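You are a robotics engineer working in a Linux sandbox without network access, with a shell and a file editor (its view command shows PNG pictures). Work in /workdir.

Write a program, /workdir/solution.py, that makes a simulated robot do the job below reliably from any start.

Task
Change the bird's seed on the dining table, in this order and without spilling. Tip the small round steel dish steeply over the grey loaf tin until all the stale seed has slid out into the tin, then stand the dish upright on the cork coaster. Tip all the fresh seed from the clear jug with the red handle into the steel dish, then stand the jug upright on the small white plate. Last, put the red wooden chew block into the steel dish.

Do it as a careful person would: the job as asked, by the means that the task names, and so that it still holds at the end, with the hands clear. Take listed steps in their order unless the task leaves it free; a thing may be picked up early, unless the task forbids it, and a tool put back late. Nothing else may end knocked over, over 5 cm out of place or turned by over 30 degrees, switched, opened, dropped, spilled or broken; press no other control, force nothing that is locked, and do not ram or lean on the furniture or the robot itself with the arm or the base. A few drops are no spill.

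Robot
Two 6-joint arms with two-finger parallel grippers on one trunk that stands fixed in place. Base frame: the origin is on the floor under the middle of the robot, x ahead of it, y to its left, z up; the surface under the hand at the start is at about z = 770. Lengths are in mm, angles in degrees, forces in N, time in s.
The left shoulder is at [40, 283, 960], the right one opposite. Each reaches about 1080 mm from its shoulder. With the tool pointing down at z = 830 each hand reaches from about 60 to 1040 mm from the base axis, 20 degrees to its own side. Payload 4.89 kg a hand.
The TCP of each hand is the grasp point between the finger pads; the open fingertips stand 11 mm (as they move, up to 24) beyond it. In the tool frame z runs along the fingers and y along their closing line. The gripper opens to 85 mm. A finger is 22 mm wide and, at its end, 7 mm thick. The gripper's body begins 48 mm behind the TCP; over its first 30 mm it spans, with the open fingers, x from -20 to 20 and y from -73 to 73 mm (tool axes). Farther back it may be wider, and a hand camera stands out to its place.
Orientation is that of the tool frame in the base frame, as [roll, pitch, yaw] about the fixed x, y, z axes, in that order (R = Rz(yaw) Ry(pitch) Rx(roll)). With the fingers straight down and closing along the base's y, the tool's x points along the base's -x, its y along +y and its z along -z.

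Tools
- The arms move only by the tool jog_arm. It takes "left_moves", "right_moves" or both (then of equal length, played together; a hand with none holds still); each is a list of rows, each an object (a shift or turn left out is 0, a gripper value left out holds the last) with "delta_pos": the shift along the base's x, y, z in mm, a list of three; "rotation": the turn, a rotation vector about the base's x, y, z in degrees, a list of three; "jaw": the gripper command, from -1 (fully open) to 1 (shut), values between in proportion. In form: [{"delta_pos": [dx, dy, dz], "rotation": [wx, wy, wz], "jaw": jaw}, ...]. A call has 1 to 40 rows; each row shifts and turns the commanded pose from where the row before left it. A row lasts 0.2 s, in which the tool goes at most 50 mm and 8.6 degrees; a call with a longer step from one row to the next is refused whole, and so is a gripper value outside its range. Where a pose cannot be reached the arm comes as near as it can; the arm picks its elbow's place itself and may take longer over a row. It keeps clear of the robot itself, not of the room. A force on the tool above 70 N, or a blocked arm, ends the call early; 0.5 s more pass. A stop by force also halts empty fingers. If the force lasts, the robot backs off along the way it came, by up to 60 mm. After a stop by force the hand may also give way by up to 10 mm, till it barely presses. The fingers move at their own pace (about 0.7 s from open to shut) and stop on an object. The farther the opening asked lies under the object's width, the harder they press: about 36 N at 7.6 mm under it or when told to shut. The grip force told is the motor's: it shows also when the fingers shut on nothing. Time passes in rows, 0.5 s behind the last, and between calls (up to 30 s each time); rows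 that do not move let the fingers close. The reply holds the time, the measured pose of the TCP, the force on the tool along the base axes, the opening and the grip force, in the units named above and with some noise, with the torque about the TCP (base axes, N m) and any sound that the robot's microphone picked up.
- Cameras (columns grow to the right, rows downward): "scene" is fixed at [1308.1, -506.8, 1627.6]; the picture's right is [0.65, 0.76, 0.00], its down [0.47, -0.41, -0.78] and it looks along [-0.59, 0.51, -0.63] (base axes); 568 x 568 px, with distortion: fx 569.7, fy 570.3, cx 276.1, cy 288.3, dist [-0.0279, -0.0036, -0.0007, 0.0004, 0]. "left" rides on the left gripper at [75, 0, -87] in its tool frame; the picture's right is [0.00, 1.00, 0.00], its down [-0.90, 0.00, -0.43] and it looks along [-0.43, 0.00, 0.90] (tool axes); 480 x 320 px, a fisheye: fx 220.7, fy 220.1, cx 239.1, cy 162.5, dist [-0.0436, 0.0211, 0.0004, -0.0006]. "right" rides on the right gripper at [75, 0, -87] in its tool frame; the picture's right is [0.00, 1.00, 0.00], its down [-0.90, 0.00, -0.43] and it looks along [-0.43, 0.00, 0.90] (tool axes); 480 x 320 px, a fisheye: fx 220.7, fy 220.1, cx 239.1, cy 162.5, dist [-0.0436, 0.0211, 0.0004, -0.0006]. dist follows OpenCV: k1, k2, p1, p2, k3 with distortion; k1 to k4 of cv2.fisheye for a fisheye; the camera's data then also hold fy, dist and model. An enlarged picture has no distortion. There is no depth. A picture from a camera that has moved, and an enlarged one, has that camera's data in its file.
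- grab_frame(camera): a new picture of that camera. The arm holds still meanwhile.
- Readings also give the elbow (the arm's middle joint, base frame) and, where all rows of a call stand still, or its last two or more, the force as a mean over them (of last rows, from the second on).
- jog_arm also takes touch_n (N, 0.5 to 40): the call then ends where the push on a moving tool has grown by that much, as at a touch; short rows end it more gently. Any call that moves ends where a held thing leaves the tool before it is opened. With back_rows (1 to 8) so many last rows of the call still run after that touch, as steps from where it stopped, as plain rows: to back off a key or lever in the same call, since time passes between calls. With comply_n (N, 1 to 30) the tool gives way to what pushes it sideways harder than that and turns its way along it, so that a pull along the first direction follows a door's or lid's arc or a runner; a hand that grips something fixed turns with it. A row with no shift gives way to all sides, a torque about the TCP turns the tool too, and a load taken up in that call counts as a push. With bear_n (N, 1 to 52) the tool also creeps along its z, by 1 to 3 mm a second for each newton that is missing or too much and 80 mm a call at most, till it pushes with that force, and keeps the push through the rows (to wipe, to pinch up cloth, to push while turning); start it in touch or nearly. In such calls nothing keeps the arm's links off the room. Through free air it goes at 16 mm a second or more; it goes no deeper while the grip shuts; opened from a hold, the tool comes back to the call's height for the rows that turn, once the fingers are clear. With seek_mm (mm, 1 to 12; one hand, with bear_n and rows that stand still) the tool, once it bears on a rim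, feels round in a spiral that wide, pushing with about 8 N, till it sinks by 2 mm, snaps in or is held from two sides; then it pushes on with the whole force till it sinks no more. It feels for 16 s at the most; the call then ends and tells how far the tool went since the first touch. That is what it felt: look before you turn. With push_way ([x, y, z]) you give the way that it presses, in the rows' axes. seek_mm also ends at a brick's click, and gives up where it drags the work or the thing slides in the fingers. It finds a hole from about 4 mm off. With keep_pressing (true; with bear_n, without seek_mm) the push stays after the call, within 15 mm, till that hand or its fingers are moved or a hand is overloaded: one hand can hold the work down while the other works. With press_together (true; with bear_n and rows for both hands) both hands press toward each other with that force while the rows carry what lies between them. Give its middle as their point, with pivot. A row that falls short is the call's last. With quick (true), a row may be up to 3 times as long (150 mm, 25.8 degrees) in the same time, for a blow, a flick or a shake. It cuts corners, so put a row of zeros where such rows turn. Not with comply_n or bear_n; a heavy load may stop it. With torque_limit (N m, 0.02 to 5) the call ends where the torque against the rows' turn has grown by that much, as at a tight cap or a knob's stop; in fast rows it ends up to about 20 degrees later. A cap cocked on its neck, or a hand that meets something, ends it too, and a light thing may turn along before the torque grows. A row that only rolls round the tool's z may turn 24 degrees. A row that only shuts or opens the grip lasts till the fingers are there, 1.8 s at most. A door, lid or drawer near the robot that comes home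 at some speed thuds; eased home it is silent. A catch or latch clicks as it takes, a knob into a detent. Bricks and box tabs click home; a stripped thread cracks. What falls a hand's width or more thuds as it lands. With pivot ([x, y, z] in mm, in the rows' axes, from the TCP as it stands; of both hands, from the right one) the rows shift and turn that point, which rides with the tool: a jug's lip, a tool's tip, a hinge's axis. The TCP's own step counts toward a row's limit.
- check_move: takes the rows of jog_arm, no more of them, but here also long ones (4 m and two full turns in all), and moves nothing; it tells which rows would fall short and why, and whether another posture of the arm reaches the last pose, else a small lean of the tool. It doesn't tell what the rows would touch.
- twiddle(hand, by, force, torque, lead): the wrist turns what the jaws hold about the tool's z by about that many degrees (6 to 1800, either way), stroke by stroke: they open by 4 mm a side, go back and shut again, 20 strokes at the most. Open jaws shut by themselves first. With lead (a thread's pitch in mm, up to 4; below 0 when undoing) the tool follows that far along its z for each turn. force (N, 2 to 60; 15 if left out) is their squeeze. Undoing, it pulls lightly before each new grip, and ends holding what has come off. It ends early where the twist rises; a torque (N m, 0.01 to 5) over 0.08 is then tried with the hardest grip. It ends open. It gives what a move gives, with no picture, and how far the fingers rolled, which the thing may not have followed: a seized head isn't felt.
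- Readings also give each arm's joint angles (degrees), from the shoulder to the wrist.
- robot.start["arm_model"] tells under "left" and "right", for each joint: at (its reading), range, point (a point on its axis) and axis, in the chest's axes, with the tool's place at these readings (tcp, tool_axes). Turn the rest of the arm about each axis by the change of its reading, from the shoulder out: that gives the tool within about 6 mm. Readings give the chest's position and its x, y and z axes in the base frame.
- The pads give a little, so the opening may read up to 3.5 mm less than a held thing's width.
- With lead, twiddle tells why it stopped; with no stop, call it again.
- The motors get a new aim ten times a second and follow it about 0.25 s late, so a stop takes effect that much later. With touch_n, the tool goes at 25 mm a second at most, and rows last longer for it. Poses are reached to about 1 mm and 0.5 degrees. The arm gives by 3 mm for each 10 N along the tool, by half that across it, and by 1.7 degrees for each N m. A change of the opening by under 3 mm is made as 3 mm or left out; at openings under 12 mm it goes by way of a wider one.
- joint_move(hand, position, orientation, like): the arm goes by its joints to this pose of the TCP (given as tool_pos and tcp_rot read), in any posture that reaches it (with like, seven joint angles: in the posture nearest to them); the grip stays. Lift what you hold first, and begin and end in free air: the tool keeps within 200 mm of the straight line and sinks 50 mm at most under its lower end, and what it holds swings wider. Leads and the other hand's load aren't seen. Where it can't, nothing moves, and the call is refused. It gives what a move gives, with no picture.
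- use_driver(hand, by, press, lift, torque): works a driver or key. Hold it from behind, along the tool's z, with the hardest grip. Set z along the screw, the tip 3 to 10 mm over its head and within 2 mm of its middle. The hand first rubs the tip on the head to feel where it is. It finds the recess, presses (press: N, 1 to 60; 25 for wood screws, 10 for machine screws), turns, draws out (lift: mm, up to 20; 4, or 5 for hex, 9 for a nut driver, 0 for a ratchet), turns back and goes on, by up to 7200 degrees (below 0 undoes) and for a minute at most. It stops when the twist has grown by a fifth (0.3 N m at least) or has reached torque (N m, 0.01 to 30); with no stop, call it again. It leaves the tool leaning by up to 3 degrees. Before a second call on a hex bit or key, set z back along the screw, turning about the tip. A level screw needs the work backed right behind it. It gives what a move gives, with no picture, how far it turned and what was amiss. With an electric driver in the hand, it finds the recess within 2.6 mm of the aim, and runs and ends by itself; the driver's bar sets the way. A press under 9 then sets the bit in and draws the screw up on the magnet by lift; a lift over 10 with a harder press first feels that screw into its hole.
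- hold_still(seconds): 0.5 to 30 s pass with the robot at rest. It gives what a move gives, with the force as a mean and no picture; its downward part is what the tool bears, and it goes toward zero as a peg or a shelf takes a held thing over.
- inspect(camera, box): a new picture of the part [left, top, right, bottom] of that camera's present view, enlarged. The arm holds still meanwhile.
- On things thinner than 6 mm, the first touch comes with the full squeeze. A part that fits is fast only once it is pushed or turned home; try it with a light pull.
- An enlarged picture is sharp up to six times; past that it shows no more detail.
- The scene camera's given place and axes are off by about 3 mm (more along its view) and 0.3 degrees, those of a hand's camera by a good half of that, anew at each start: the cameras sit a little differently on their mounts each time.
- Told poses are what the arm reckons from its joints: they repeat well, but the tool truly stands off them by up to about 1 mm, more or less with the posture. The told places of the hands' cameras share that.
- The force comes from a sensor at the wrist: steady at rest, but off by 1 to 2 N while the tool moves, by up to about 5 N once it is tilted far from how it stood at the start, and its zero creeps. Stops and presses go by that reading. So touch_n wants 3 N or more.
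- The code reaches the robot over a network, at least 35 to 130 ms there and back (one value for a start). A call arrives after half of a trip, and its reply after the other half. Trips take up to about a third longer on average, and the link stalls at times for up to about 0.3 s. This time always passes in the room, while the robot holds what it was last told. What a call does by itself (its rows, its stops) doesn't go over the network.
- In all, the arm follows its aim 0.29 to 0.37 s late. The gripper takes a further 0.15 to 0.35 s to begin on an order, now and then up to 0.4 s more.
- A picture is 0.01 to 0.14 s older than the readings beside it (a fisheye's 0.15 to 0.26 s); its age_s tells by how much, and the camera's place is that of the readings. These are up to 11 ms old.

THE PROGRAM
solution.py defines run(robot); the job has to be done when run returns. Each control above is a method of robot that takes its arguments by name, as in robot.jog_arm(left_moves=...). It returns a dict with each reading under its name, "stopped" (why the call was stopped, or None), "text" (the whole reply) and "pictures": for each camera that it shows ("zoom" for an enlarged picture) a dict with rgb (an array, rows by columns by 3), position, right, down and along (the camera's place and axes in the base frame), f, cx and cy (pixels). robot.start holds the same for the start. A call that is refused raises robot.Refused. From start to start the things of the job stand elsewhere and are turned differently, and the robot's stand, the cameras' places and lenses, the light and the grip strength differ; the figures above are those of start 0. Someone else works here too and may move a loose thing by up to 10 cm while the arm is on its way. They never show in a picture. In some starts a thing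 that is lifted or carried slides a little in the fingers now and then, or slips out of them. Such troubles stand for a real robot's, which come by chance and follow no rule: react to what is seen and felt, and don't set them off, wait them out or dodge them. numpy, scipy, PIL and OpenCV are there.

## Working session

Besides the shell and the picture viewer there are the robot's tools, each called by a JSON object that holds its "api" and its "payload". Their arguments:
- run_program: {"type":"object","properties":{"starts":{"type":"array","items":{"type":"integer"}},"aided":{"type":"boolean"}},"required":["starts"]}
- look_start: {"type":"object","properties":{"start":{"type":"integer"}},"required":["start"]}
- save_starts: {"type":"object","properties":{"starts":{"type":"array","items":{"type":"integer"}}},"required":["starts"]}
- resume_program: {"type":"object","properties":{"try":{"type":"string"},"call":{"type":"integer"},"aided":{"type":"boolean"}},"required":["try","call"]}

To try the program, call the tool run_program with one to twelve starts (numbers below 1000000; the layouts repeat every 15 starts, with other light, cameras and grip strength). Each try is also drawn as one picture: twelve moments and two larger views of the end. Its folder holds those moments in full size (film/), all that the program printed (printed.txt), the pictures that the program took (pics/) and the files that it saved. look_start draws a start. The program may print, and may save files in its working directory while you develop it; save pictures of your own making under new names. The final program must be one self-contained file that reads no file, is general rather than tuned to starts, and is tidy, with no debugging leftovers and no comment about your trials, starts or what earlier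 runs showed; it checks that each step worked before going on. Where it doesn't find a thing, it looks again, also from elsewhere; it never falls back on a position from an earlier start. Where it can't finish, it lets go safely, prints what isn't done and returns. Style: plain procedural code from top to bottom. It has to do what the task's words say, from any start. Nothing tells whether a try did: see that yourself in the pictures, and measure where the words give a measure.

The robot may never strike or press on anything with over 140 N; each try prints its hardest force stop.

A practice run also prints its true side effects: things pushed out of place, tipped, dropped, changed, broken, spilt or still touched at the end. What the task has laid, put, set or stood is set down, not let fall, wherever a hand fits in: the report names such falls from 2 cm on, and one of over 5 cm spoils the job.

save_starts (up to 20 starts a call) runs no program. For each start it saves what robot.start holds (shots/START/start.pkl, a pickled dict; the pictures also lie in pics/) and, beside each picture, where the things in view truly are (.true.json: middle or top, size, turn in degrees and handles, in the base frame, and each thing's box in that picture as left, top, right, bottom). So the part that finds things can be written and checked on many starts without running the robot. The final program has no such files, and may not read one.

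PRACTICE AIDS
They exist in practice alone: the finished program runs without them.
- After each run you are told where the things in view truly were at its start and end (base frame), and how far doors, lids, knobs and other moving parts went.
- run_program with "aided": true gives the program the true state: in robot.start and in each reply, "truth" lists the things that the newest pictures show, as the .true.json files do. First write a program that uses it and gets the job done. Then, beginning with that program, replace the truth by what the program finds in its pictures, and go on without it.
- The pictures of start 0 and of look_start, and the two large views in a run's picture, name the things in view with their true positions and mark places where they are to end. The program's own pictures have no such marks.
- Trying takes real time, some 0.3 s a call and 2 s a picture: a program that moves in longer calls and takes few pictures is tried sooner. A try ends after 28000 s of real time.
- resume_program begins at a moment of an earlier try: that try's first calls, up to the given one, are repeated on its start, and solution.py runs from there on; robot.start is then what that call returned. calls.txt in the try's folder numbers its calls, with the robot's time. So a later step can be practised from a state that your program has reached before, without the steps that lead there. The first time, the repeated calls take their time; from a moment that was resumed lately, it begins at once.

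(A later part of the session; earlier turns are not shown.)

```bash
cd /workdir && ls dev dev/parts runs && wc -l dev/parts/*.py dev/*.py && cat dev/parts/10_head.py
```

```text
dev:
aided.py
base.py
exp1.py
exp2.py
exphead.py
fake.py
lib.py
mont.py
parts
parts_v0
show.py
t1.py
t10.py
t11.py
t12.py
t13.py
t14.py
t2.py
t3.py
t4.py
t5.py
t6.py
t7.py
t8.py
t9.py

dev/parts:
10_head.py
20_plan.py
30_see.py
40_move.py
50_task.py

runs:
002_start0
003_start0
004_start0
005_start0
006_start0
007_start17
007_start2
008_start17
008_start2
008_start32
009_start31
009_start41
009_start44
010_start31
010_start41
010_start44
  120 dev/parts/10_head.py
  325 dev/parts/20_plan.py
  121 dev/parts/30_see.py
   71 dev/parts/40_move.py
  168 dev/parts/50_task.py
   75 dev/aided.py
  118 dev/base.py
   50 dev/exp1.py
   38 dev/exp2.py
   16 dev/exphead.py
   60 dev/fake.py
   52 dev/lib.py
   16 dev/mont.py
   11 dev/show.py
   35 dev/t1.py
   20 dev/t10.py
   16 dev/t11.py
   17 dev/t12.py
   15 dev/t13.py
   27 dev/t14.py
   19 dev/t2.py
   10 dev/t3.py
   18 dev/t4.py
   21 dev/t5.py
   14 dev/t6.py
   16 dev/t7.py
   10 dev/t8.py
   13 dev/t9.py
 1492 total
"""Change the bird's seed: empty the dish into the tin, refill it from the jug, add the chew block.

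Lengths are in mm and angles in degrees. A pose is a 4 x 4 matrix in the base frame. A thing's
pose has its origin in the middle of its foot; the jug's x axis points at its handle.
"""
import itertools

import cv2
import numpy as np
from scipy import ndimage
from scipy.spatial import ConvexHull
from scipy.spatial.transform import Rotation

TABLE = 770.0
UP = np.array([0.0, 0.0, 1.0])
SIDE = {"left": 1, "right": -1}
OTHER = {"left": "right", "right": "left"}

# Seen from above, a thing is a rectangle (half sides "core") grown by "radius".
SHAPES = {
    "plate": dict(core=(0, 0), radius=92, height=22, colour="white", symmetry=0),
    "jug": dict(core=(0, 0), radius=44, height=120, foot=37, colour="red", symmetry=360),
    "tin": dict(core=(105, 50), radius=10, height=65, colour="grey", symmetry=180),
    "dish": dict(core=(0, 0), radius=44, height=50, foot=35.5, colour="any", symmetry=0),
    "coaster": dict(core=(0, 0), radius=48, height=7, colour="cork", symmetry=0),
    "red block": dict(core=(12, 12), radius=3, height=30, colour="red", symmetry=90),
    "blue block": dict(core=(12, 12), radius=3, height=30, colour="blue", symmetry=90),
}
for n,r in zip(SHAPES,(0,.8,.5,1,0,2.5,2.5)): SHAPES[n]["turn_rate"]=r
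for n in SHAPES: SHAPES[n]["rim"]=(SHAPES[n]["radius"]-.7,SHAPES[n]["height"]-1)
FAINT=2.5
UNSEEN=0.2
# Finger openings to come and to let go with, and the widths that tell of a hold.
FINGERS = {
    "dish": dict(come=36, go=36, widths=(4, 12)),
    "jug": dict(come=40, go=40, widths=(4, 16)),
    "red block": dict(come=56, go=40, widths=(24, 36)),
}
HANDLE = np.array([[45, 0, 109.5], [57, 0, 109.5], [69, 0, 109], [77, 0, 101], [77.5, 0, 86],
                   [76.5, 0, 71], [75.5, 0, 56], [74.5, 0, 41], [73, 0, 28], [63, 0, 23.5],
                   [52, 0, 23.5], [41, 0, 23.5]])
# What each thing ends on, and how high above that thing's foot.
SEATS = {"dish": ("coaster", 7, 14), "jug": ("plate", 6, 25), "red block": ("dish", 18, 30)}

# Tilts of a pour: nothing runs out before "start", everything has run out by "end".
POURS = {
    "dish": dict(into="tin", start=50, runs=80, end=130, before_middle=12, over_rim=10),
    "jug": dict(into="dish", start=75, runs=90, end=127, before_middle=14, over_rim=6),
}
HOVER = 70
LIFT = 30
AWKWARD = 3.0
REGRIP = 0.5


class Trouble(Exception):
    """A step did not work out."""


# ---------------------------------------------------------------- geometry

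def heading(angle):
    a = np.radians(angle)
    return np.stack([np.cos(a), np.sin(a), np.zeros_like(a)], -1)


def bearing(vector):
    return np.degrees(np.arctan2(vector[..., 1], vector[..., 0]))


def wrap(angle):
    return (angle + 180) % 360 - 180


def distance(a, b, axes=3):
    return np.linalg.norm(a[:axes, 3] - b[:axes, 3])


def turn(vector):
    vector = np.asarray(vector, float)
    flat = Rotation.from_rotvec(vector.reshape(-1, 3), degrees=True).as_matrix()
    return flat.reshape(vector.shape + (3,))


def turn_between(a, b):
    return Rotation.from_matrix(b[:3, :3] @ a[:3, :3].T).as_rotvec(degrees=True)


def pose(position, rotation):
    position = np.asarray(position, float)
    out = np.zeros(np.broadcast_shapes(position.shape[:-1], rotation.shape[:-2]) + (4, 4))
    out[..., :3, :3], out[..., :3, 3], out[..., 3, 3] = rotation, position, 1
    return out


def standing(position, yaw=0.0):
    return pose(position, turn(np.multiply.outer(yaw, UP)))


def shifted(poses, shift):
    return pose(poses[..., :3, 3] + shift, poses[..., :3, :3])


def placed(poses, points):
    return np.einsum("...ij,nj->...ni", poses[..., :3, :3], points) + poses[..., None, :3, 3]


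def ring(radius, height, count):
    return radius * heading(np.arange(count) * 360.0 / count) + height * UP


def tilt_of(thing_pose):
    return np.degrees(np.arccos(np.clip(thing_pose[2, 2], -1, 1)))


def leaning_tool(azimuth, lean):
    """Tool axes for fingers that lean from straight down toward a heading, camera underneath."""
    down = np.diag([-1.0, 1.0, -1.0])
    return turn(azimuth * UP) @ turn([0, -lean, 0]) @ down
```

```bash
cd /workdir && cat dev/parts/20_plan.py
```

```text
# ---------------------------------------------------------------- what the arm can do

def arm_posture(hand, tools):
    """Joint angles, spare reach and the centres of spheres round the arm, for tool poses."""
    side = SIDE[hand]
    base = np.array([60.0, 420.0 * side, 960.0])
    x, z = tools[..., :3, 0], tools[..., :3, 2]
    wrist = tools[..., :3, 3] - 242 * z
    away = np.maximum(np.linalg.norm((wrist - base)[..., :2], axis=-1), 135)
    swing = bearing(wrist - base) + side * np.degrees(np.arcsin(134 / away))
    ahead, outward = heading(swing), side * heading(swing + 90)
    cos_bend = np.clip(-(z * outward).sum(-1), -0.9999, 0.9999)
    link = side * np.cross(z, outward) / np.sqrt(1 - cos_bend ** 2)[..., None]
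    knee = wrist - 100 * link
    u, v = ((knee - base) * ahead).sum(-1), (knee - base)[..., 2]
    span = np.hypot(u, v)
    fold = np.arccos(np.clip((span ** 2 - 425 ** 2 - 392 ** 2) / (2 * 425 * 392), -1, 1))
    dip = np.arctan2(u, v) - np.arctan2(392 * np.sin(fold), 425 + 392 * np.cos(fold))
    pitch = dip + fold - np.arctan2(-link[..., 2], (link * ahead).sum(-1))
    roll = side * np.arctan2((np.cross(link, x) * z).sum(-1), -(link * x).sum(-1))
    joints = np.degrees(np.stack([dip, fold, pitch, np.arccos(cos_bend), roll], -1))
    elbow = base + 425 * (np.sin(dip)[..., None] * ahead + np.cos(dip)[..., None] * UP)
    forearm_end = knee + 127 * outward
    spheres = [elbow + (forearm_end - elbow) * part for part in (0, 0.25, 0.5, 0.75, 1)]
    spheres += [knee + 150 * outward, knee + 60 * outward, knee - 15 * outward, knee - 15 * link,
                wrist + 15 * link, wrist - 15 * z]
    radii = np.array([65.0, 48, 45, 45, 46, 46, 46, 46, 46, 46, 46])
    return joints, 817 - span, np.stack(spheres, -2), radii


def hand_spheres(opening):
    """Rows of x, y, z and radius in the tool frame: fingers, knuckles, camera, body."""
    finger, knuckle = opening / 2 + 2, 34 + opening / 4
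    tip = 24 - 13 * (opening / 85) ** 2
    rows = [[x, s * finger, tip - back, 6] for s in (-1, 1) for x in (-6, 6) for back in (5, 22)]
    rows += [[0, s * y, z, r] for s in (-1, 1)
             for y, z, r in ((finger + 12, -26, 16), (knuckle, -52, 19), (knuckle - 4, -75, 20))]
    rows += [[76, 0, -90, 24], [50, 0, -104, 16]]
    rows += [[0, 0, z, r] for z, r in ((-80, 34), (-115, 42), (-155, 42), (-195, 44))]
    return np.array(rows, float)


def load_spheres(name, grip):
    """Spheres on a held thing, in the tool frame; grip is the tool's pose in the thing's frame."""
    shape = SHAPES[name]
    if "foot" not in shape:
        points, radii = np.array([[0.0, 0.0, 15.0]]), [21]
    else:
        levels = np.linspace(0, 1, 2 + shape["height"] // 60)
        points = np.vstack([ring(shape["foot"] + t * (shape["radius"] - shape["foot"]),
                                 t * shape["height"], 12) for t in levels])
        radii = [1] * len(points)
        if name == "jug":
            points, radii = np.vstack([points, HANDLE[::2]]), radii + [8] * len(HANDLE[::2])
    return np.column_stack([placed(np.linalg.inv(grip), points), radii])


def room_model(things, without=()):
    """Obstacles as upright rounded boxes, and the outline of the area taken to be free of chairs."""
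    boxes = [(0, 0, 0, 3000, 3000, 0, TABLE), (60, 0, 0, 130, 530, 0, 820)]
    outline = [ring(90, 0, 8) + (60, 420 * side, 0) for side in (-1, 1)]
    for name, where in things.items():
        shape, yaw = SHAPES[name], bearing(where[:3, 0])
        outline.append(ring(shape["radius"] + shape["core"][0], 0, 8) + where[:3, 3])
        if name in without:
            continue
        boxes.append((*where[:2, 3], yaw, *shape["core"], shape["radius"], where[2, 3] + shape["height"]))
        if name == "jug":
            boxes.append((*(where[:3, 3] + 62 * heading(yaw))[:2], yaw, 15, 0, 7, where[2, 3] + 116))
    return dict(boxes=boxes, outline=ConvexHull(np.vstack(outline)[:, :2]).equations)


def clearance(points, boxes):
    """Distance from each point to the nearest obstacle."""
    gap = np.inf
    for x, y, yaw, a, b, radius, top in boxes:
        c, s = np.cos(np.radians(yaw)), np.sin(np.radians(yaw))
        dx, dy = points[..., 0] - x, points[..., 1] - y
        beside = np.hypot(np.maximum(abs(c * dx + s * dy) - a, 0),
                          np.maximum(abs(c * dy - s * dx) - b, 0)) - radius
        gap = np.minimum(gap, np.hypot(np.maximum(beside, 0), np.maximum(points[..., 2] - top, 0)))
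    return gap


def worry(value, limit, ample):
    """0 where a value is ample, rising to 1 at its limit, and infinite past that."""
    part = np.maximum((ample - value) / (ample - limit), 0)
    return np.where(part > 1, np.inf, part ** 2)


def path_cost(hand, paths, room, opening, load=None, load_gap=(8, 30)):
    """How near each path (an array of tool poses) comes to the arm's limits and to the room."""
    joints, reach, arm, radii = arm_posture(hand, paths)
    dip, fold, pitch, bend, roll = np.moveaxis(joints, -1, 0)
    cost = (2 * worry(reach.min(-1), 6, 60) + worry(abs(bend - 90).max(-1), 76, 45)
            + worry(abs(roll).max(-1), 168, 140) + worry(fold.max(-1), 158, 140)
            + worry(pitch.max(-1), 262, 230) + worry(pitch.min(-1), -55, -20)
            + worry(dip.min(-1), -60, -40))
    cost[abs(np.diff(joints, axis=-2)).max((-1, -2), initial=0) > 100] = np.inf
    ok = np.isfinite(cost)
    if not ok.any():
        return cost
    paths, arm = paths[ok], arm[ok]
    body = hand_spheres(opening)
    centres = placed(paths, body[:, :3])
    extra = worry((clearance(arm, room["boxes"]) - radii).min((-1, -2)), 10, 50)
    extra += worry((clearance(centres, room["boxes"]) - body[:, 3]).min((-1, -2)), 3, 25)
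    if load is not None:
        gaps = clearance(placed(paths, load[:, :3]), room["boxes"]) - load[:, 3]
        extra += worry(gaps.min((-1, -2)), *load_gap)
    apart = np.linalg.norm(centres[..., 8:-2, None, :] - arm[..., None, :6, :], axis=-1)
    extra += worry((apart - body[8:-2, 3, None] - radii[:6]).min((-1, -2, -3)), 25, 60)
    parts, sizes = np.concatenate([arm, centres], -2), np.concatenate([radii, body[:, 3]])
    shoulders = [(60, 420 * side, 0, 0, 0, 205, 1040) for side in (-1, 1)]
    extra += worry((clearance(parts[..., 4:, :], shoulders) - sizes[4:]).min((-1, -2)), 0, 30)
    outside = (parts[..., :2] @ room["outline"][:, :2].T + room["outline"][:, 2]).max(-1) + sizes
    extra += 1.5 * worry(np.where(parts[..., 2] - sizes < 1120, outside, 0).max((-1, -2)), 260, 20)
    cost[ok] += extra
    return cost


def best_route(hand, start, goal, room, opening, load=None):
    """Cost and poses of a way up, over and down that turns the tool evenly about the vertical."""
    change = goal[:3, :3] @ start[:3, :3].T
    _, _, qz, qw = Rotation.from_matrix(change).as_quat()
    twist = wrap(2 * np.degrees(np.arctan2(qz, qw)))
    swing = Rotation.from_matrix(turn(-twist * UP) @ change).as_rotvec(degrees=True)
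    t = np.linspace(0, 1, 21)[:, None]
    line = start[:3, 3] + t * (goal[:3, 3] - start[:3, 3])
    inward = heading(bearing(np.array([60, 420 * SIDE[hand], 0]) - line[10]))
    routes, effort = [], []
    for yaw, rise, bow in itertools.product((twist, twist - np.copysign(360, twist)),
                                            (0, 40, 90, 150, 220), (0, 70, 150, -70)):
        lifted = line + bow * np.sin(np.pi * t) * inward
        lifted[:, 2] = np.maximum(line[:, 2], line[:, 2].min() + rise)
        over = pose(lifted, turn(t * yaw * UP) @ turn(t * swing) @ start[:3, :3])
        routes.append(np.concatenate([start[None], over, goal[None]]))
        effort.append((abs(yaw) + rise + abs(bow)) / 600)
    routes = np.array(routes)
    costs = path_cost(hand, routes[:, 1:-1], room, opening, load) + effort
    return costs.min(), routes[costs.argmin()]


def rest_pose(hand):
    """Up and back at its own side, from where the hand's camera overlooks the table."""
    return pose([330, 480 * SIDE[hand], 1260], leaning_tool(-40 * SIDE[hand], 30))


def rim_pinch(name, where, side, lean, depth):
    """Tool pose in a vessel's frame: one finger inside the wall, leaning along the rim."""
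    shape = SHAPES[name]
    taper = np.arctan2(shape["radius"] - shape["foot"], shape["height"])
    wall = np.cos(taper) * UP + np.sin(taper) * heading(where)
    along = side * heading(where + 90)
    sin, cos = np.sin(np.radians(lean)), np.cos(np.radians(lean))
    z, x = sin * along - cos * wall, -sin * wall - cos * along
    middle = (shape["radius"] - 4) * heading(where) + shape["height"] * UP
    tcp = middle - (depth - 24 * cos - 11 * sin) * wall - 4 * along
    return pose(tcp, np.column_stack([x, np.cross(z, x), z]))


def grips_for(name):
    """Tool poses in a thing's frame, each with a cost for how little it is to be trusted."""
    if name == "red block":
        return [(pose([0, 0, 29], leaning_tool(0, lean)), 0) for lean in (0, 20, 35)]
    if name == "dish":
        return [(rim_pinch(name, 0, side, lean, 23), 0) for side in (-1, 1) for lean in (35, 45, 52)]
    by_handle = [(pose([76, 0, 100], leaning_tool(180, lean)), 0) for lean in (30, 45, 60, 70)]
    from_above = [(pose([70, 0, 106], leaning_tool(azimuth, 0)), 0.3) for azimuth in (0, 180)]
    by_rim = [(rim_pinch(name, where, side, 35, 29), 3) for where in (90, 180, 270) for side in (-1, 1)]
    return by_handle + from_above + by_rim


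def tipped(name, things, tilt, lip_angle, direction, slide, lift):
    """Pose of a vessel tilted toward a heading, with its lip just over what it is poured into.

    slide moves the lip along the target; lift raises it toward the end, to make room for the arm.
    """
    shape, pour = SHAPES[name], POURS[name]
    target = things[pour["into"]]
    tilt, lip_angle, direction, slide, lift = np.broadcast_arrays(tilt, lip_angle, direction, slide, lift)
    rotation = (turn(heading(direction + 90) * tilt[..., None])
                @ turn(np.multiply.outer(direction - lip_angle, UP)))
    lip = shape["radius"] * heading(lip_angle) + shape["height"] * UP
    rise = (SHAPES[pour["into"]]["height"] + pour["over_rim"]
            + shape["height"] * np.clip(np.cos(np.radians(tilt - 5)), 0, 50 / shape["height"])
            + lift * np.clip((tilt - 100) / (pour["end"] - 100), 0, 1))
    spot = (target[:3, 3] + slide[..., None] * target[:3, 0] + rise[..., None] * UP
            - pour["before_middle"] * heading(direction))
    return pose(spot - np.einsum("...ij,...j->...i", rotation, lip), rotation)


def pour_options(hand, name, grip, things):
    """Feasible pours as (cost, first tool pose, settings for tipped), the best first."""
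    pour = POURS[name]
    held_at = bearing(grip[:3, 3])
    lips = [lip for lip in held_at + np.arange(90, 271, 15) if name == "dish" or abs(wrap(lip)) >= 75]
    slides, lifts = ((0, -45, 45), (0, 30, 60)) if pour["into"] == "tin" else ((0,), (0,))
    settings = np.array(list(itertools.product(lips, range(0, 360, 12), slides, lifts)), float)
    lip, _, slide, lift = settings.T
    paths = tipped(name, things, np.linspace(pour["start"], pour["end"], 5), *settings.T[..., None]) @ grip
    costs = path_cost(hand, paths, room_model(things, [name]), 10, load_spheres(name, grip), (2, 4))
    costs += abs(slide) / 300 + lift / 100 + worry(abs(wrap(lip - held_at)), 60, 120)
    return [(costs[i], paths[i, 0], settings[i]) for i in np.argsort(costs)[:8] if np.isfinite(costs[i])]


def access_cost(hand, name, grip, things, places):
    """Cost of coming straight down to a grip on a thing that stands at each of these poses."""
    tools = places @ grip
    paths = np.stack([shifted(tools, HOVER * UP), tools], 1)
    without = [name, "dish"] if name == "red block" and places[0, 2, 3] > TABLE + 10 else [name]
    return path_cost(hand, paths, room_model(things, without), FINGERS[name]["come"])


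def place_options(hand, name, grip, things, places):
    """Feasible ways to set a held thing down, as (cost, tool pose above, the thing's pose)."""
    costs = access_cost(hand, name, grip, things, places)
    return [(costs[i], shifted(places[i] @ grip, HOVER * UP), places[i])
            for i in np.argsort(costs)[:8] if np.isfinite(costs[i])]


def final_places(name, things):
    seat, rise, _ = SEATS[name]
    return standing(things[seat][:3, 3] + rise * UP, np.arange(0, 360, 12.0))


def with_route(hand, name, grip, things, start, options):
    """The option that is cheapest together with the way to it: (cost, route, option)."""
    room = room_model(things, [name])
    best = (np.inf, None, None)
    for option in options:
        if option[0] < best[0]:
            cost, route = best_route(hand, start, option[1], room, 10, load_spheres(name, grip))
            if cost + option[0] < best[0]:
                best = (cost + option[0], route, option)
    return best


def like_poses(name, where):
    """The poses in which a thing fills the same space."""
    return where @ standing([0, 0, 0], np.arange(0.0, 360, SHAPES[name]["symmetry"] or 15))


def grip_plans(name, things, places, pour):
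    """Each hand and grip that can do the pour (if any) and the setting down, with their options."""
    plans = []
    for hand, (grip, doubt) in itertools.product(SIDE, grips_for(name)):
        stages = [place_options(hand, name, grip, things, places)]
        if pour and stages[0]:
            stages.insert(0, pour_options(hand, name, grip, things))
        if all(stages):
            plans.append((doubt, hand, grip, stages))
    return plans


def best_pick(name, things, plans):
    """The cheapest of the plans from where the thing stands: (cost, hand, grip, the thing's pose)."""
    poses, ranked = like_poses(name, things[name]), []
    for doubt, hand, grip, stages in plans:
        later = sum(options[0][0] for options in stages)
        for cost, where in zip(doubt + access_cost(hand, name, grip, things, poses), poses):
            ranked.append((cost + later, cost, hand, grip, stages, where))
    best = (np.inf, None, None, None)
    for least, cost, hand, grip, stages, where in sorted(ranked, key=lambda entry: entry[0])[:20]:
        if least + 0.6 >= best[0]:
            break
        cost += best_route(hand, rest_pose(hand), shifted(where @ grip, HOVER * UP), room_model(things),
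                           FINGERS[name]["come"])[0]
        start = shifted(where @ grip, LIFT * UP)
        for options in stages:
            more, _, option = with_route(hand, name, grip, things, start, options)
            cost += more
            if option is None:
                break
            start = option[1]
        if cost < best[0]:
            best = (cost, hand, grip, where)
    return best


def free_places(name, things):
    """Poses on the table, between the things that stand on it and well clear of them."""
    middles = np.array([where[:2, 3] for where in things.values()])
    hull = ConvexHull(middles).equations
    grid = np.array(list(itertools.product(*map(np.arange, middles.min(0), middles.max(0), (60, 60)))))
    spots = np.vstack([things[name][:2, 3], grid[(grid @ hull[:, :2].T + hull[:, 2]).max(1) < 0]])
    places = np.concatenate([standing([*spot, TABLE], np.arange(0, 360, 30.0)) for spot in spots])
    outline = ring(SHAPES[name]["radius"], 0, 12)
    if name == "jug":
        outline = np.vstack([outline, [84, 0, 0]])
    gaps = clearance(placed(places, outline), room_model(things, [name])["boxes"][1:])
    return places[gaps.min(1) > 30]


def plan_carry(name, things, pour):
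    """How to take a thing on: (hand, grip, the thing's pose, whether to pour, a stop or None).

    Where one grip serves badly for all of it, the thing makes a stop on the table for a new grip.
    """
    finals = final_places(name, things)
    least, *best = *best_pick(name, things, grip_plans(name, things, finals, pour)), pour, None
    for now, later in sorted({(False, pour), (pour, False)}):
        if least < AWKWARD:
            break
        stops, here = free_places(name, things), like_poses(name, things[name])
        firsts, seconds = grip_plans(name, things, stops, now), grip_plans(name, things, finals, later)
        if not firsts or not seconds:
            continue
        there = np.min([doubt + access_cost(hand, name, grip, things, stops)
                        + access_cost(hand, name, grip, things, here).min() + now * stages[0][0][0]
                        for doubt, hand, grip, stages in firsts], 0)
        onward = np.min([doubt + access_cost(hand, name, grip, things, stops)
                         + sum(options[0][0] for options in stages)
                         for doubt, hand, grip, stages in seconds], 0)
        for stop in stops[np.argsort(there + onward)[:5]]:
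            plans = [(doubt, hand, grip, stages[:-1] + [place_options(hand, name, grip, things, stop[None])])
                     for doubt, hand, grip, stages in firsts]
            cost, *pick = best_pick(name, things, [plan for plan in plans if plan[3][-1]])
            cost += REGRIP + best_pick(name, {**things, name: stop}, seconds)[0]
            if cost < least:
                least, best = cost, [*pick, now, stop]
    if not np.isfinite(least):
        raise Trouble(f"neither hand can do what is needed with the {name}")
    return best
```

```bash
cd /workdir && cat dev/parts/30_see.py dev/parts/40_move.py dev/parts/50_task.py
```

```text
# ---------------------------------------------------------------- seeing

def project(camera, points):
    """Pixel columns and rows of points in the base frame."""
    axes = np.column_stack([camera["right"], camera["down"], camera["along"]])
    x, y, z = np.moveaxis(((points - camera["position"]) @ axes).astype(np.float32), -1, 0)
    k = [float(value) for value in camera.get("dist", (0, 0))]
    if camera.get("model") == "fisheye":
        off = np.hypot(x, y) + 1e-6
        angle = np.arctan2(off, z)
        scale = angle * (1 + np.polyval(k[::-1] + [0], angle ** 2)) / off
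    else:
        z = np.maximum(z, 1)
        off = np.minimum((x * x + y * y) / (z * z), 1)
        scale = (1 + k[0] * off + k[1] * off ** 2) / z
    return (camera["f"] * scale * x + camera["cx"], camera.get("fy", camera["f"]) * scale * y + camera["cy"])


def ramp(values, zero, one):
    return np.clip((values - zero) / (one - zero), 0, 1)


def colour_map(picture, colour):
    """How well each pixel has one of the things' colours, from 0 to 1."""
    r, g, b = cv2.split(cv2.GaussianBlur(picture["rgb"].astype(np.float32), (0, 0), 0.7) + 4)
    warm, cool = np.log(r / g), np.log(b / g)
    return {"red": ramp(warm, 0.45, 0.75) * ramp(cool, -0.45, -0.3),
            "blue": ramp(cool - warm, 0.3, 0.5),
            "cork": ramp(np.hypot(warm - 0.37, cool + 0.46), 0.3, 0.18) * ramp(r, 70, 110),
            "white": ramp(np.hypot(warm - 0.05, cool + 0.05), 0.3, 0.2) * ramp(g, 90, 130),
            "grey": ramp(np.hypot(warm, cool), 0.3, 0.1),
            "any": np.ones_like(r)}[colour]


def edge_map(picture, blur):
    """Cosine and sine of twice the direction of the edges, each weakened where the edge is faint."""
    image = cv2.GaussianBlur(picture["rgb"].astype(np.float32), (0, 0), 0.7 + blur / 8)
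    dx, dy = cv2.Sobel(image, -1, 1, 0) / 8, cv2.Sobel(image, -1, 0, 1) / 8
    xx, yy, xy = (cv2.GaussianBlur(part.mean(-1), (0, 0), blur) for part in (dx * dx, dy * dy, dx * dy))
    return np.dstack([xx - yy, 2 * xy]) / (xx + yy + FAINT ** 2 / blur)[..., None]


def outline_of(name, count):
    """Evenly spaced points round a thing's top edge, and as many a little farther along it."""
    shape = SHAPES[name]
    around = ring(1, 0, 360) @ turn(0.5 * UP)
    dense = np.sign(around) * (*shape["core"], 0) + shape["rim"][0] * around + shape["rim"][1] * UP
    dense = np.vstack([dense, dense[:1]])
    along = np.concatenate([[0], np.cumsum(np.linalg.norm(np.diff(dense, axis=0), axis=1))])
    marks = (np.arange(count) + 0.5) / count * along[-1]
    return [np.column_stack([np.interp(marks + on, along, part) for part in dense.T]) for on in (0, 0.5)]


def edges_of(name, eyes, count):
    """Like outline_of, with a vessel's sides and foot as seen from each of these places."""
    shape = SHAPES[name]
    edges = [np.broadcast_to(points, (len(eyes), count, 3)) for points in outline_of(name, count)]
    if "foot" not in shape:
        return edges
    flare = (shape["radius"] - shape["foot"]) / shape["height"]
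    span = np.arccos(np.clip((shape["foot"] + flare * eyes[:, 2]) / np.hypot(*eyes[:, :2].T), -1, 0.95))
    steps = np.linspace(0.15, 0.85, count // 6)
    across = np.concatenate([-np.ones_like(steps), np.ones_like(steps), 2 * steps - 1])
    level = np.concatenate([steps, steps, 0 * steps]) * shape["height"]
    for i, on in enumerate((0, 0.5)):
        angle = bearing(eyes)[:, None] + np.degrees(span)[:, None] * across + on * (level == 0)
        z = (level + on * (level > 0))[:, None]
        edges[i] = np.concatenate([edges[i], (shape["foot"] + flare * z) * heading(angle) + z * UP], 1)
    return edges


def spots_of(name):
    """Points that lie within a thing and show its colour."""
    shape = SHAPES[name]
    if name == "jug":
        return HANDLE[1:-1]
    if "block" in name:
        return np.array(list(itertools.product((-9, 9), (-9, 9), (8, 24))), float)
    return outline_of(name, 8)[0] * (0.8, 0.8, 0.9)


def likeness(picture, name, poses, tolerance):
    """How well a thing at each pose fits a picture, from 0 to 1, and how much of it would be in view."""
    colour, eye = SHAPES[name]["colour"], picture["position"]
    pixels = tolerance * picture["f"] / np.median(np.linalg.norm(poses[:, :3, 3] - eye, axis=1))
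    blur = 2 ** np.round(np.log2(np.clip(pixels / 2, 1, 16)))
    maps = picture["maps"]
    if blur not in maps:
        maps[blur] = edge_map(picture, blur)
    if (colour, blur) not in maps:
        maps[colour, blur] = cv2.GaussianBlur(colour_map(picture, colour), (0, 0), blur * 0.6)

    def sample(image, column, row):
        return cv2.remap(image, column.astype(np.float32), row.astype(np.float32), cv2.INTER_LINEAR)

    eyes = np.einsum("nji,nj->ni", poses[:, :3, :3], eye - poses[:, :3, 3])
    (u, v), (u_on, v_on) = (project(picture, points @ poses[:, :3, :3].transpose(0, 2, 1) + poses[:, None, :3, 3])
                            for points in edges_of(name, eyes, 24 if tolerance > 6 else 72))
    du, dv = u_on - u, v_on - v
    cos, sin = np.moveaxis(sample(maps[blur], u, v), -1, 0)
    agree = (cos * (dv * dv - du * du) - sin * 2 * du * dv) / (du * du + dv * dv + 1e-12)
    seen = sample(picture["clear"], u, v)
    edge = ((agree * seen).sum(1) + UNSEEN * 0.01) / (seen.sum(1) + 0.01)
    u, v = project(picture, placed(poses, spots_of(name)))
    shown = sample(picture["clear"], u, v)
    tint = ((sample(maps[colour, blur], u, v) * shown).sum(1) + 0.5) / (shown.sum(1) + 1)
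    return edge * tint if colour != "any" else edge, seen.mean(1)


def refine(picture, name, where, frame, step, finest):
    """Shift and turn a pose in the x-y plane of a frame until it fits best: (pose, fit, share in view)."""
    grid = np.array(list(itertools.product(range(-2, 3), repeat=3)), float)
    while True:
        moves = standing(step * grid * (1, 1, 0), step * grid[:, 2] * SHAPES[name]["turn_rate"])
        poses = frame @ moves @ np.linalg.inv(frame) @ where
        fit, seen = likeness(picture, name, poses, step)
        best = np.argmax(fit * seen + UNSEEN * (1 - seen) - 1e-4 * abs(grid).sum(1))
        where, step = poses[best], step / 2
        if step < finest:
            return where, fit[best], seen[best]

# ---------------------------------------------------------------- moving

def tool_pose(job, hand):
    reading = job["reading"]
    rotation = Rotation.from_euler("xyz", reading[hand + "_tcp_rot"], degrees=True).as_matrix()
    return pose(reading[hand + "_tool_pos"], rotation)


def jaw_for(opening):
    return float(np.clip(1 - 2 * opening / 85, -1, 1))


def rows_through(poses, step, step_turn):
    """Rows for jog_arm that pass along the poses at an even pace, easing in and out."""
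    shifts = np.diff(poses[:, :3, 3], axis=0)
    turns = np.array([turn_between(a, b) for a, b in zip(poses, poses[1:])])
    lengths = np.maximum(np.linalg.norm(shifts, axis=1) / step, np.linalg.norm(turns, axis=1) / step_turn)
    marks = np.concatenate([[0], np.cumsum(lengths + 1e-6)])
    count = int(np.ceil(marks[-1] + 0.01))
    pace = np.ones(count) if count < 3 else np.concatenate([[0.5], np.ones(count - 1), [0.5]])
    rows, last = [], poses[0]
    for mark in np.cumsum(pace) / pace.sum() * marks[-1]:
        i = min(np.searchsorted(marks, mark), len(poses) - 1) - 1
        part = (mark - marks[i]) / (marks[i + 1] - marks[i])
        here = pose(poses[i, :3, 3] + part * shifts[i], turn(part * turns[i]) @ poses[i, :3, :3])
        rows.append({"delta_pos": (here[:3, 3] - last[:3, 3]).tolist(),
                     "rotation": turn_between(last, here).tolist()})
        last = here
    return rows


def move(job, hand, poses, step=40, step_turn=8, opening=None, touch=None):
    """Go through the poses. Returns True if a touch that was asked for ended the move."""
    poses = np.concatenate([tool_pose(job, hand)[None], np.reshape(poses, (-1, 4, 4))])
    rows = rows_through(poses, step, step_turn)
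    if opening is not None:
        rows[0]["jaw"] = jaw_for(opening)
    extra = {} if touch is None else {"touch_n": touch}
    for first in range(0, len(rows), 40):
        job["reading"] = job["robot"].jog_arm(**{hand + "_moves": rows[first:first + 40]}, **extra)
        stopped = job["reading"]["stopped"]
        if stopped and touch is not None and "as was asked" in stopped:
            return True
        if stopped:
            raise Trouble(stopped)
    for settle in (True, False):
        now = tool_pose(job, hand)
        if (np.linalg.norm(now[:3, 3] - poses[-1, :3, 3]) < 4
                and np.linalg.norm(turn_between(now, poses[-1])) < 2):
            return False
        if settle:
            wait(job, 0.5)
    raise Trouble(f"the {hand} hand fell short of its aim")


def wait(job, seconds):
    job["reading"] = job["robot"].hold_still(seconds=seconds)


def set_fingers(job, hand, opening):
    job["reading"] = job["robot"].jog_arm(**{hand + "_moves": [{"jaw": jaw_for(opening)}]})
    return job["reading"][hand + "_grip_width"]


def travel(job, hand, goal, opening):
    """Take the empty hand to a pose by a way that is clear of everything seen."""
    cost, route = best_route(hand, tool_pose(job, hand), goal, room_model(job["things"]), opening)
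    if not np.isfinite(cost):
        raise Trouble(f"no clear way for the {hand} hand")
    move(job, hand, route, opening=opening)

# ---------------------------------------------------------------- handling

def view_poses(job, hand, hover, opening):
    """Over the hover pose, and then leaning less so that the camera looks down, as the arm allows."""
    lean = np.degrees(np.arccos(np.clip(-hover[2, 2], -1, 1)))
    for less, rise in itertools.product((lean - 25, lean - 35, lean - 45), (40, 10)):
        high = shifted(hover, rise * UP)
        view = high @ pose([0, 0, 0], turn([0, max(less, 0), 0]))
        if path_cost(hand, np.array([[view, high]]), room_model(job["things"]), opening)[0] < 2:
            return high, view
    return hover, hover


def check_hold(job):
    """Raise unless the thing is still between the fingers; follow it if it has slid."""
    hand, name, grip = job["held"]
    wait(job, 0.5)
    least, most = FINGERS[name]["widths"]
    if not least <= job["reading"][hand + "_grip_width"] <= most:
        raise Trouble(f"the fingers do not hold the {name}")
    grip = grip_as_seen(job, hand, name, grip)
    job["held"] = (hand, name, grip)
    return grip


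def pick_up(job, hand, name, grip, where):
    opening = FINGERS[name]["come"]
    high, view = view_poses(job, hand, shifted(where @ grip, HOVER * UP), opening)
    travel(job, hand, high, opening)
    move(job, hand, view)
    seen = min(like_poses(name, locate(job, name)), key=lambda like: abs(turn_between(like, where)[2]))
    if distance(seen, where) > 20 or abs(turn_between(seen, where)[2]) > 15:
        raise Trouble(f"the {name} is no longer where it was")
    tool = seen @ grip
    move(job, hand, [high, shifted(tool, HOVER * UP), shifted(tool, 45 * UP)], step=20)
    if move(job, hand, tool, touch=6):
        raise Trouble(f"the fingers met something on the way down to the {name}")
    set_fingers(job, hand, 0)
    job["held"] = (hand, name, grip)
    check_hold(job)
    move(job, hand, shifted(tool, LIFT * UP), step=8)


def carry_to(job, target, options_for):
    """Carry the held thing to the best of the options, which are made anew if the target has moved."""
    for _ in range(4):
        grip = check_hold(job)
        hand, name, _ = job["held"]
        before = job["things"].get(target)
        options = options_for(hand, name, grip, job["things"])
        _, route, option = with_route(hand, name, grip, job["things"], tool_pose(job, hand), options)
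        if option is None:
            raise Trouble(f"no clear way to carry the {name}")
        move(job, hand, route, step=25, step_turn=5)
        if target is None or distance(locate(job, target), before) < 12:
            return option
    raise Trouble(f"the {target} does not stay in its place")


def pour_out(job):
    hand, name, _ = job["held"]
    pour = POURS[name]
    settings = carry_to(job, pour["into"], pour_options)[2]
    try:
        for first, last, pace in ((pour["start"], pour["runs"], 2.5), (pour["runs"], pour["end"], 1)):
            grip = check_hold(job)
            path = tipped(name, job["things"], np.linspace(first, last, 9), *settings) @ grip
            move(job, hand, path, step=6, step_turn=pace)
        wait(job, 1)
        sway = 4 * heading(settings[1])
        move(job, hand, [shifted(path[-1], side * sway) for side in (1, -1) * 4 + (0,)], step=8)
        wait(job, 1)
        job["emptied"].add(name)
        job["note"]("poured", name)
    finally:
        tilt = tilt_of(tool_pose(job, hand) @ np.linalg.inv(grip))
        move(job, hand, tipped(name, job["things"], np.linspace(tilt, pour["start"], 9), *settings) @ grip,
             step=20, step_turn=4)


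def set_down(job, stop=None):
    """Stand the held thing on its seat, or at one of the given poses on the table, and let go."""
    hand, name, _ = job["held"]
    seat = SEATS[name][0] if stop is None else None
    place = carry_to(job, seat, lambda hand, name, grip, things: place_options(
        hand, name, grip, things, final_places(name, things) if seat else stop))[2]
    if seat:
        place = pose(final_places(name, job["things"])[0, :3, 3], place[:3, :3])
    tool = place @ check_hold(job)
    move(job, hand, [shifted(tool, HOVER * UP), shifted(tool, 30 * UP)], step=12)
    if not move(job, hand, shifted(tool, -20 * UP), step=3, touch=4):
        raise Trouble(f"nothing bears the {name} where it was to stand")
    tool = tool_pose(job, hand)
    job["note"]("touch", name, tool @ np.linalg.inv(job["held"][2]), place)
    opening = FINGERS[name]["go"]
    set_fingers(job, hand, opening)
    job["held"], job["things"][name] = None, place
    hover = shifted(tool, HOVER * UP)
    move(job, hand, hover, step=10)
    high, view = view_poses(job, hand, hover, opening)
    move(job, hand, [high, view], step=20)
    locate(job, name)
    if name in job["emptied"] and name not in job["checked"]:
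        job["checked"].add(name)
        if seed_left(job, hand, name):
            job["emptied"].remove(name)
    move(job, hand, high)


def clear_hands(job):
    """Put down whatever is held, then take both hands up and out of the way."""
    if job["held"]:
        try:
            set_down(job, free_places(job["held"][1], job["things"]))
        except Trouble as trouble:
            print("trouble:", trouble)
    for hand in SIDE:
        here = tool_pose(job, hand)
        if distance(here, rest_pose(hand)) < 10:
            continue
        if job["held"] and job["held"][0] == hand:
            set_fingers(job, hand, FINGERS[job["held"][1]]["go"])
            job["held"] = None
        opening = job["reading"][hand + "_grip_width"]
        if here[2, 3] < TABLE + 180:
            move(job, hand, shifted(here, 50 * UP), step=15)
        travel(job, hand, rest_pose(hand), opening)


# ---------------------------------------------------------------- the job

def open_steps(job):
    """What is still to do, in order, as (thing, whether it must be poured out first, words)."""
    steps = []
    for name, (seat, _, slack) in SEATS.items():
        pour = name in POURS and name not in job["emptied"]
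        if pour:
            steps.append((name, True, f"tip the {name} out into the {POURS[name]['into']}"))
        things = job["things"]
        if pour or name not in things or seat not in things or distance(things[name], things[seat], 2) > slack:
            steps.append((name, False, f"put the {name} {'into' if seat == 'dish' else 'on'} the {seat}"))
    return steps


def run(robot):
    job = dict(robot=robot, reading=robot.start, things={}, held=None, emptied=set(), checked=set())
    job["note"] = make_note(job)
    for _ in range(16):
        try:
            clear_hands(job)
            survey(job)
            if not open_steps(job):
                print("done")
                job["note"]("end")
                return
            name, pour, words = open_steps(job)[0]
            print("next:", words)
            hand, grip, where, pour, stop = plan_carry(name, job["things"], pour)
            pick_up(job, hand, name, grip, where)
            if pour:
                pour_out(job)
            set_down(job, None if stop is None else stop[None])
        except (Trouble, robot.Refused) as trouble:
            print("trouble:", trouble)
    clear_hands(job)
    print("not done:", "; ".join(words for _, _, words in open_steps(job)))
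    job["note"]("end")
```

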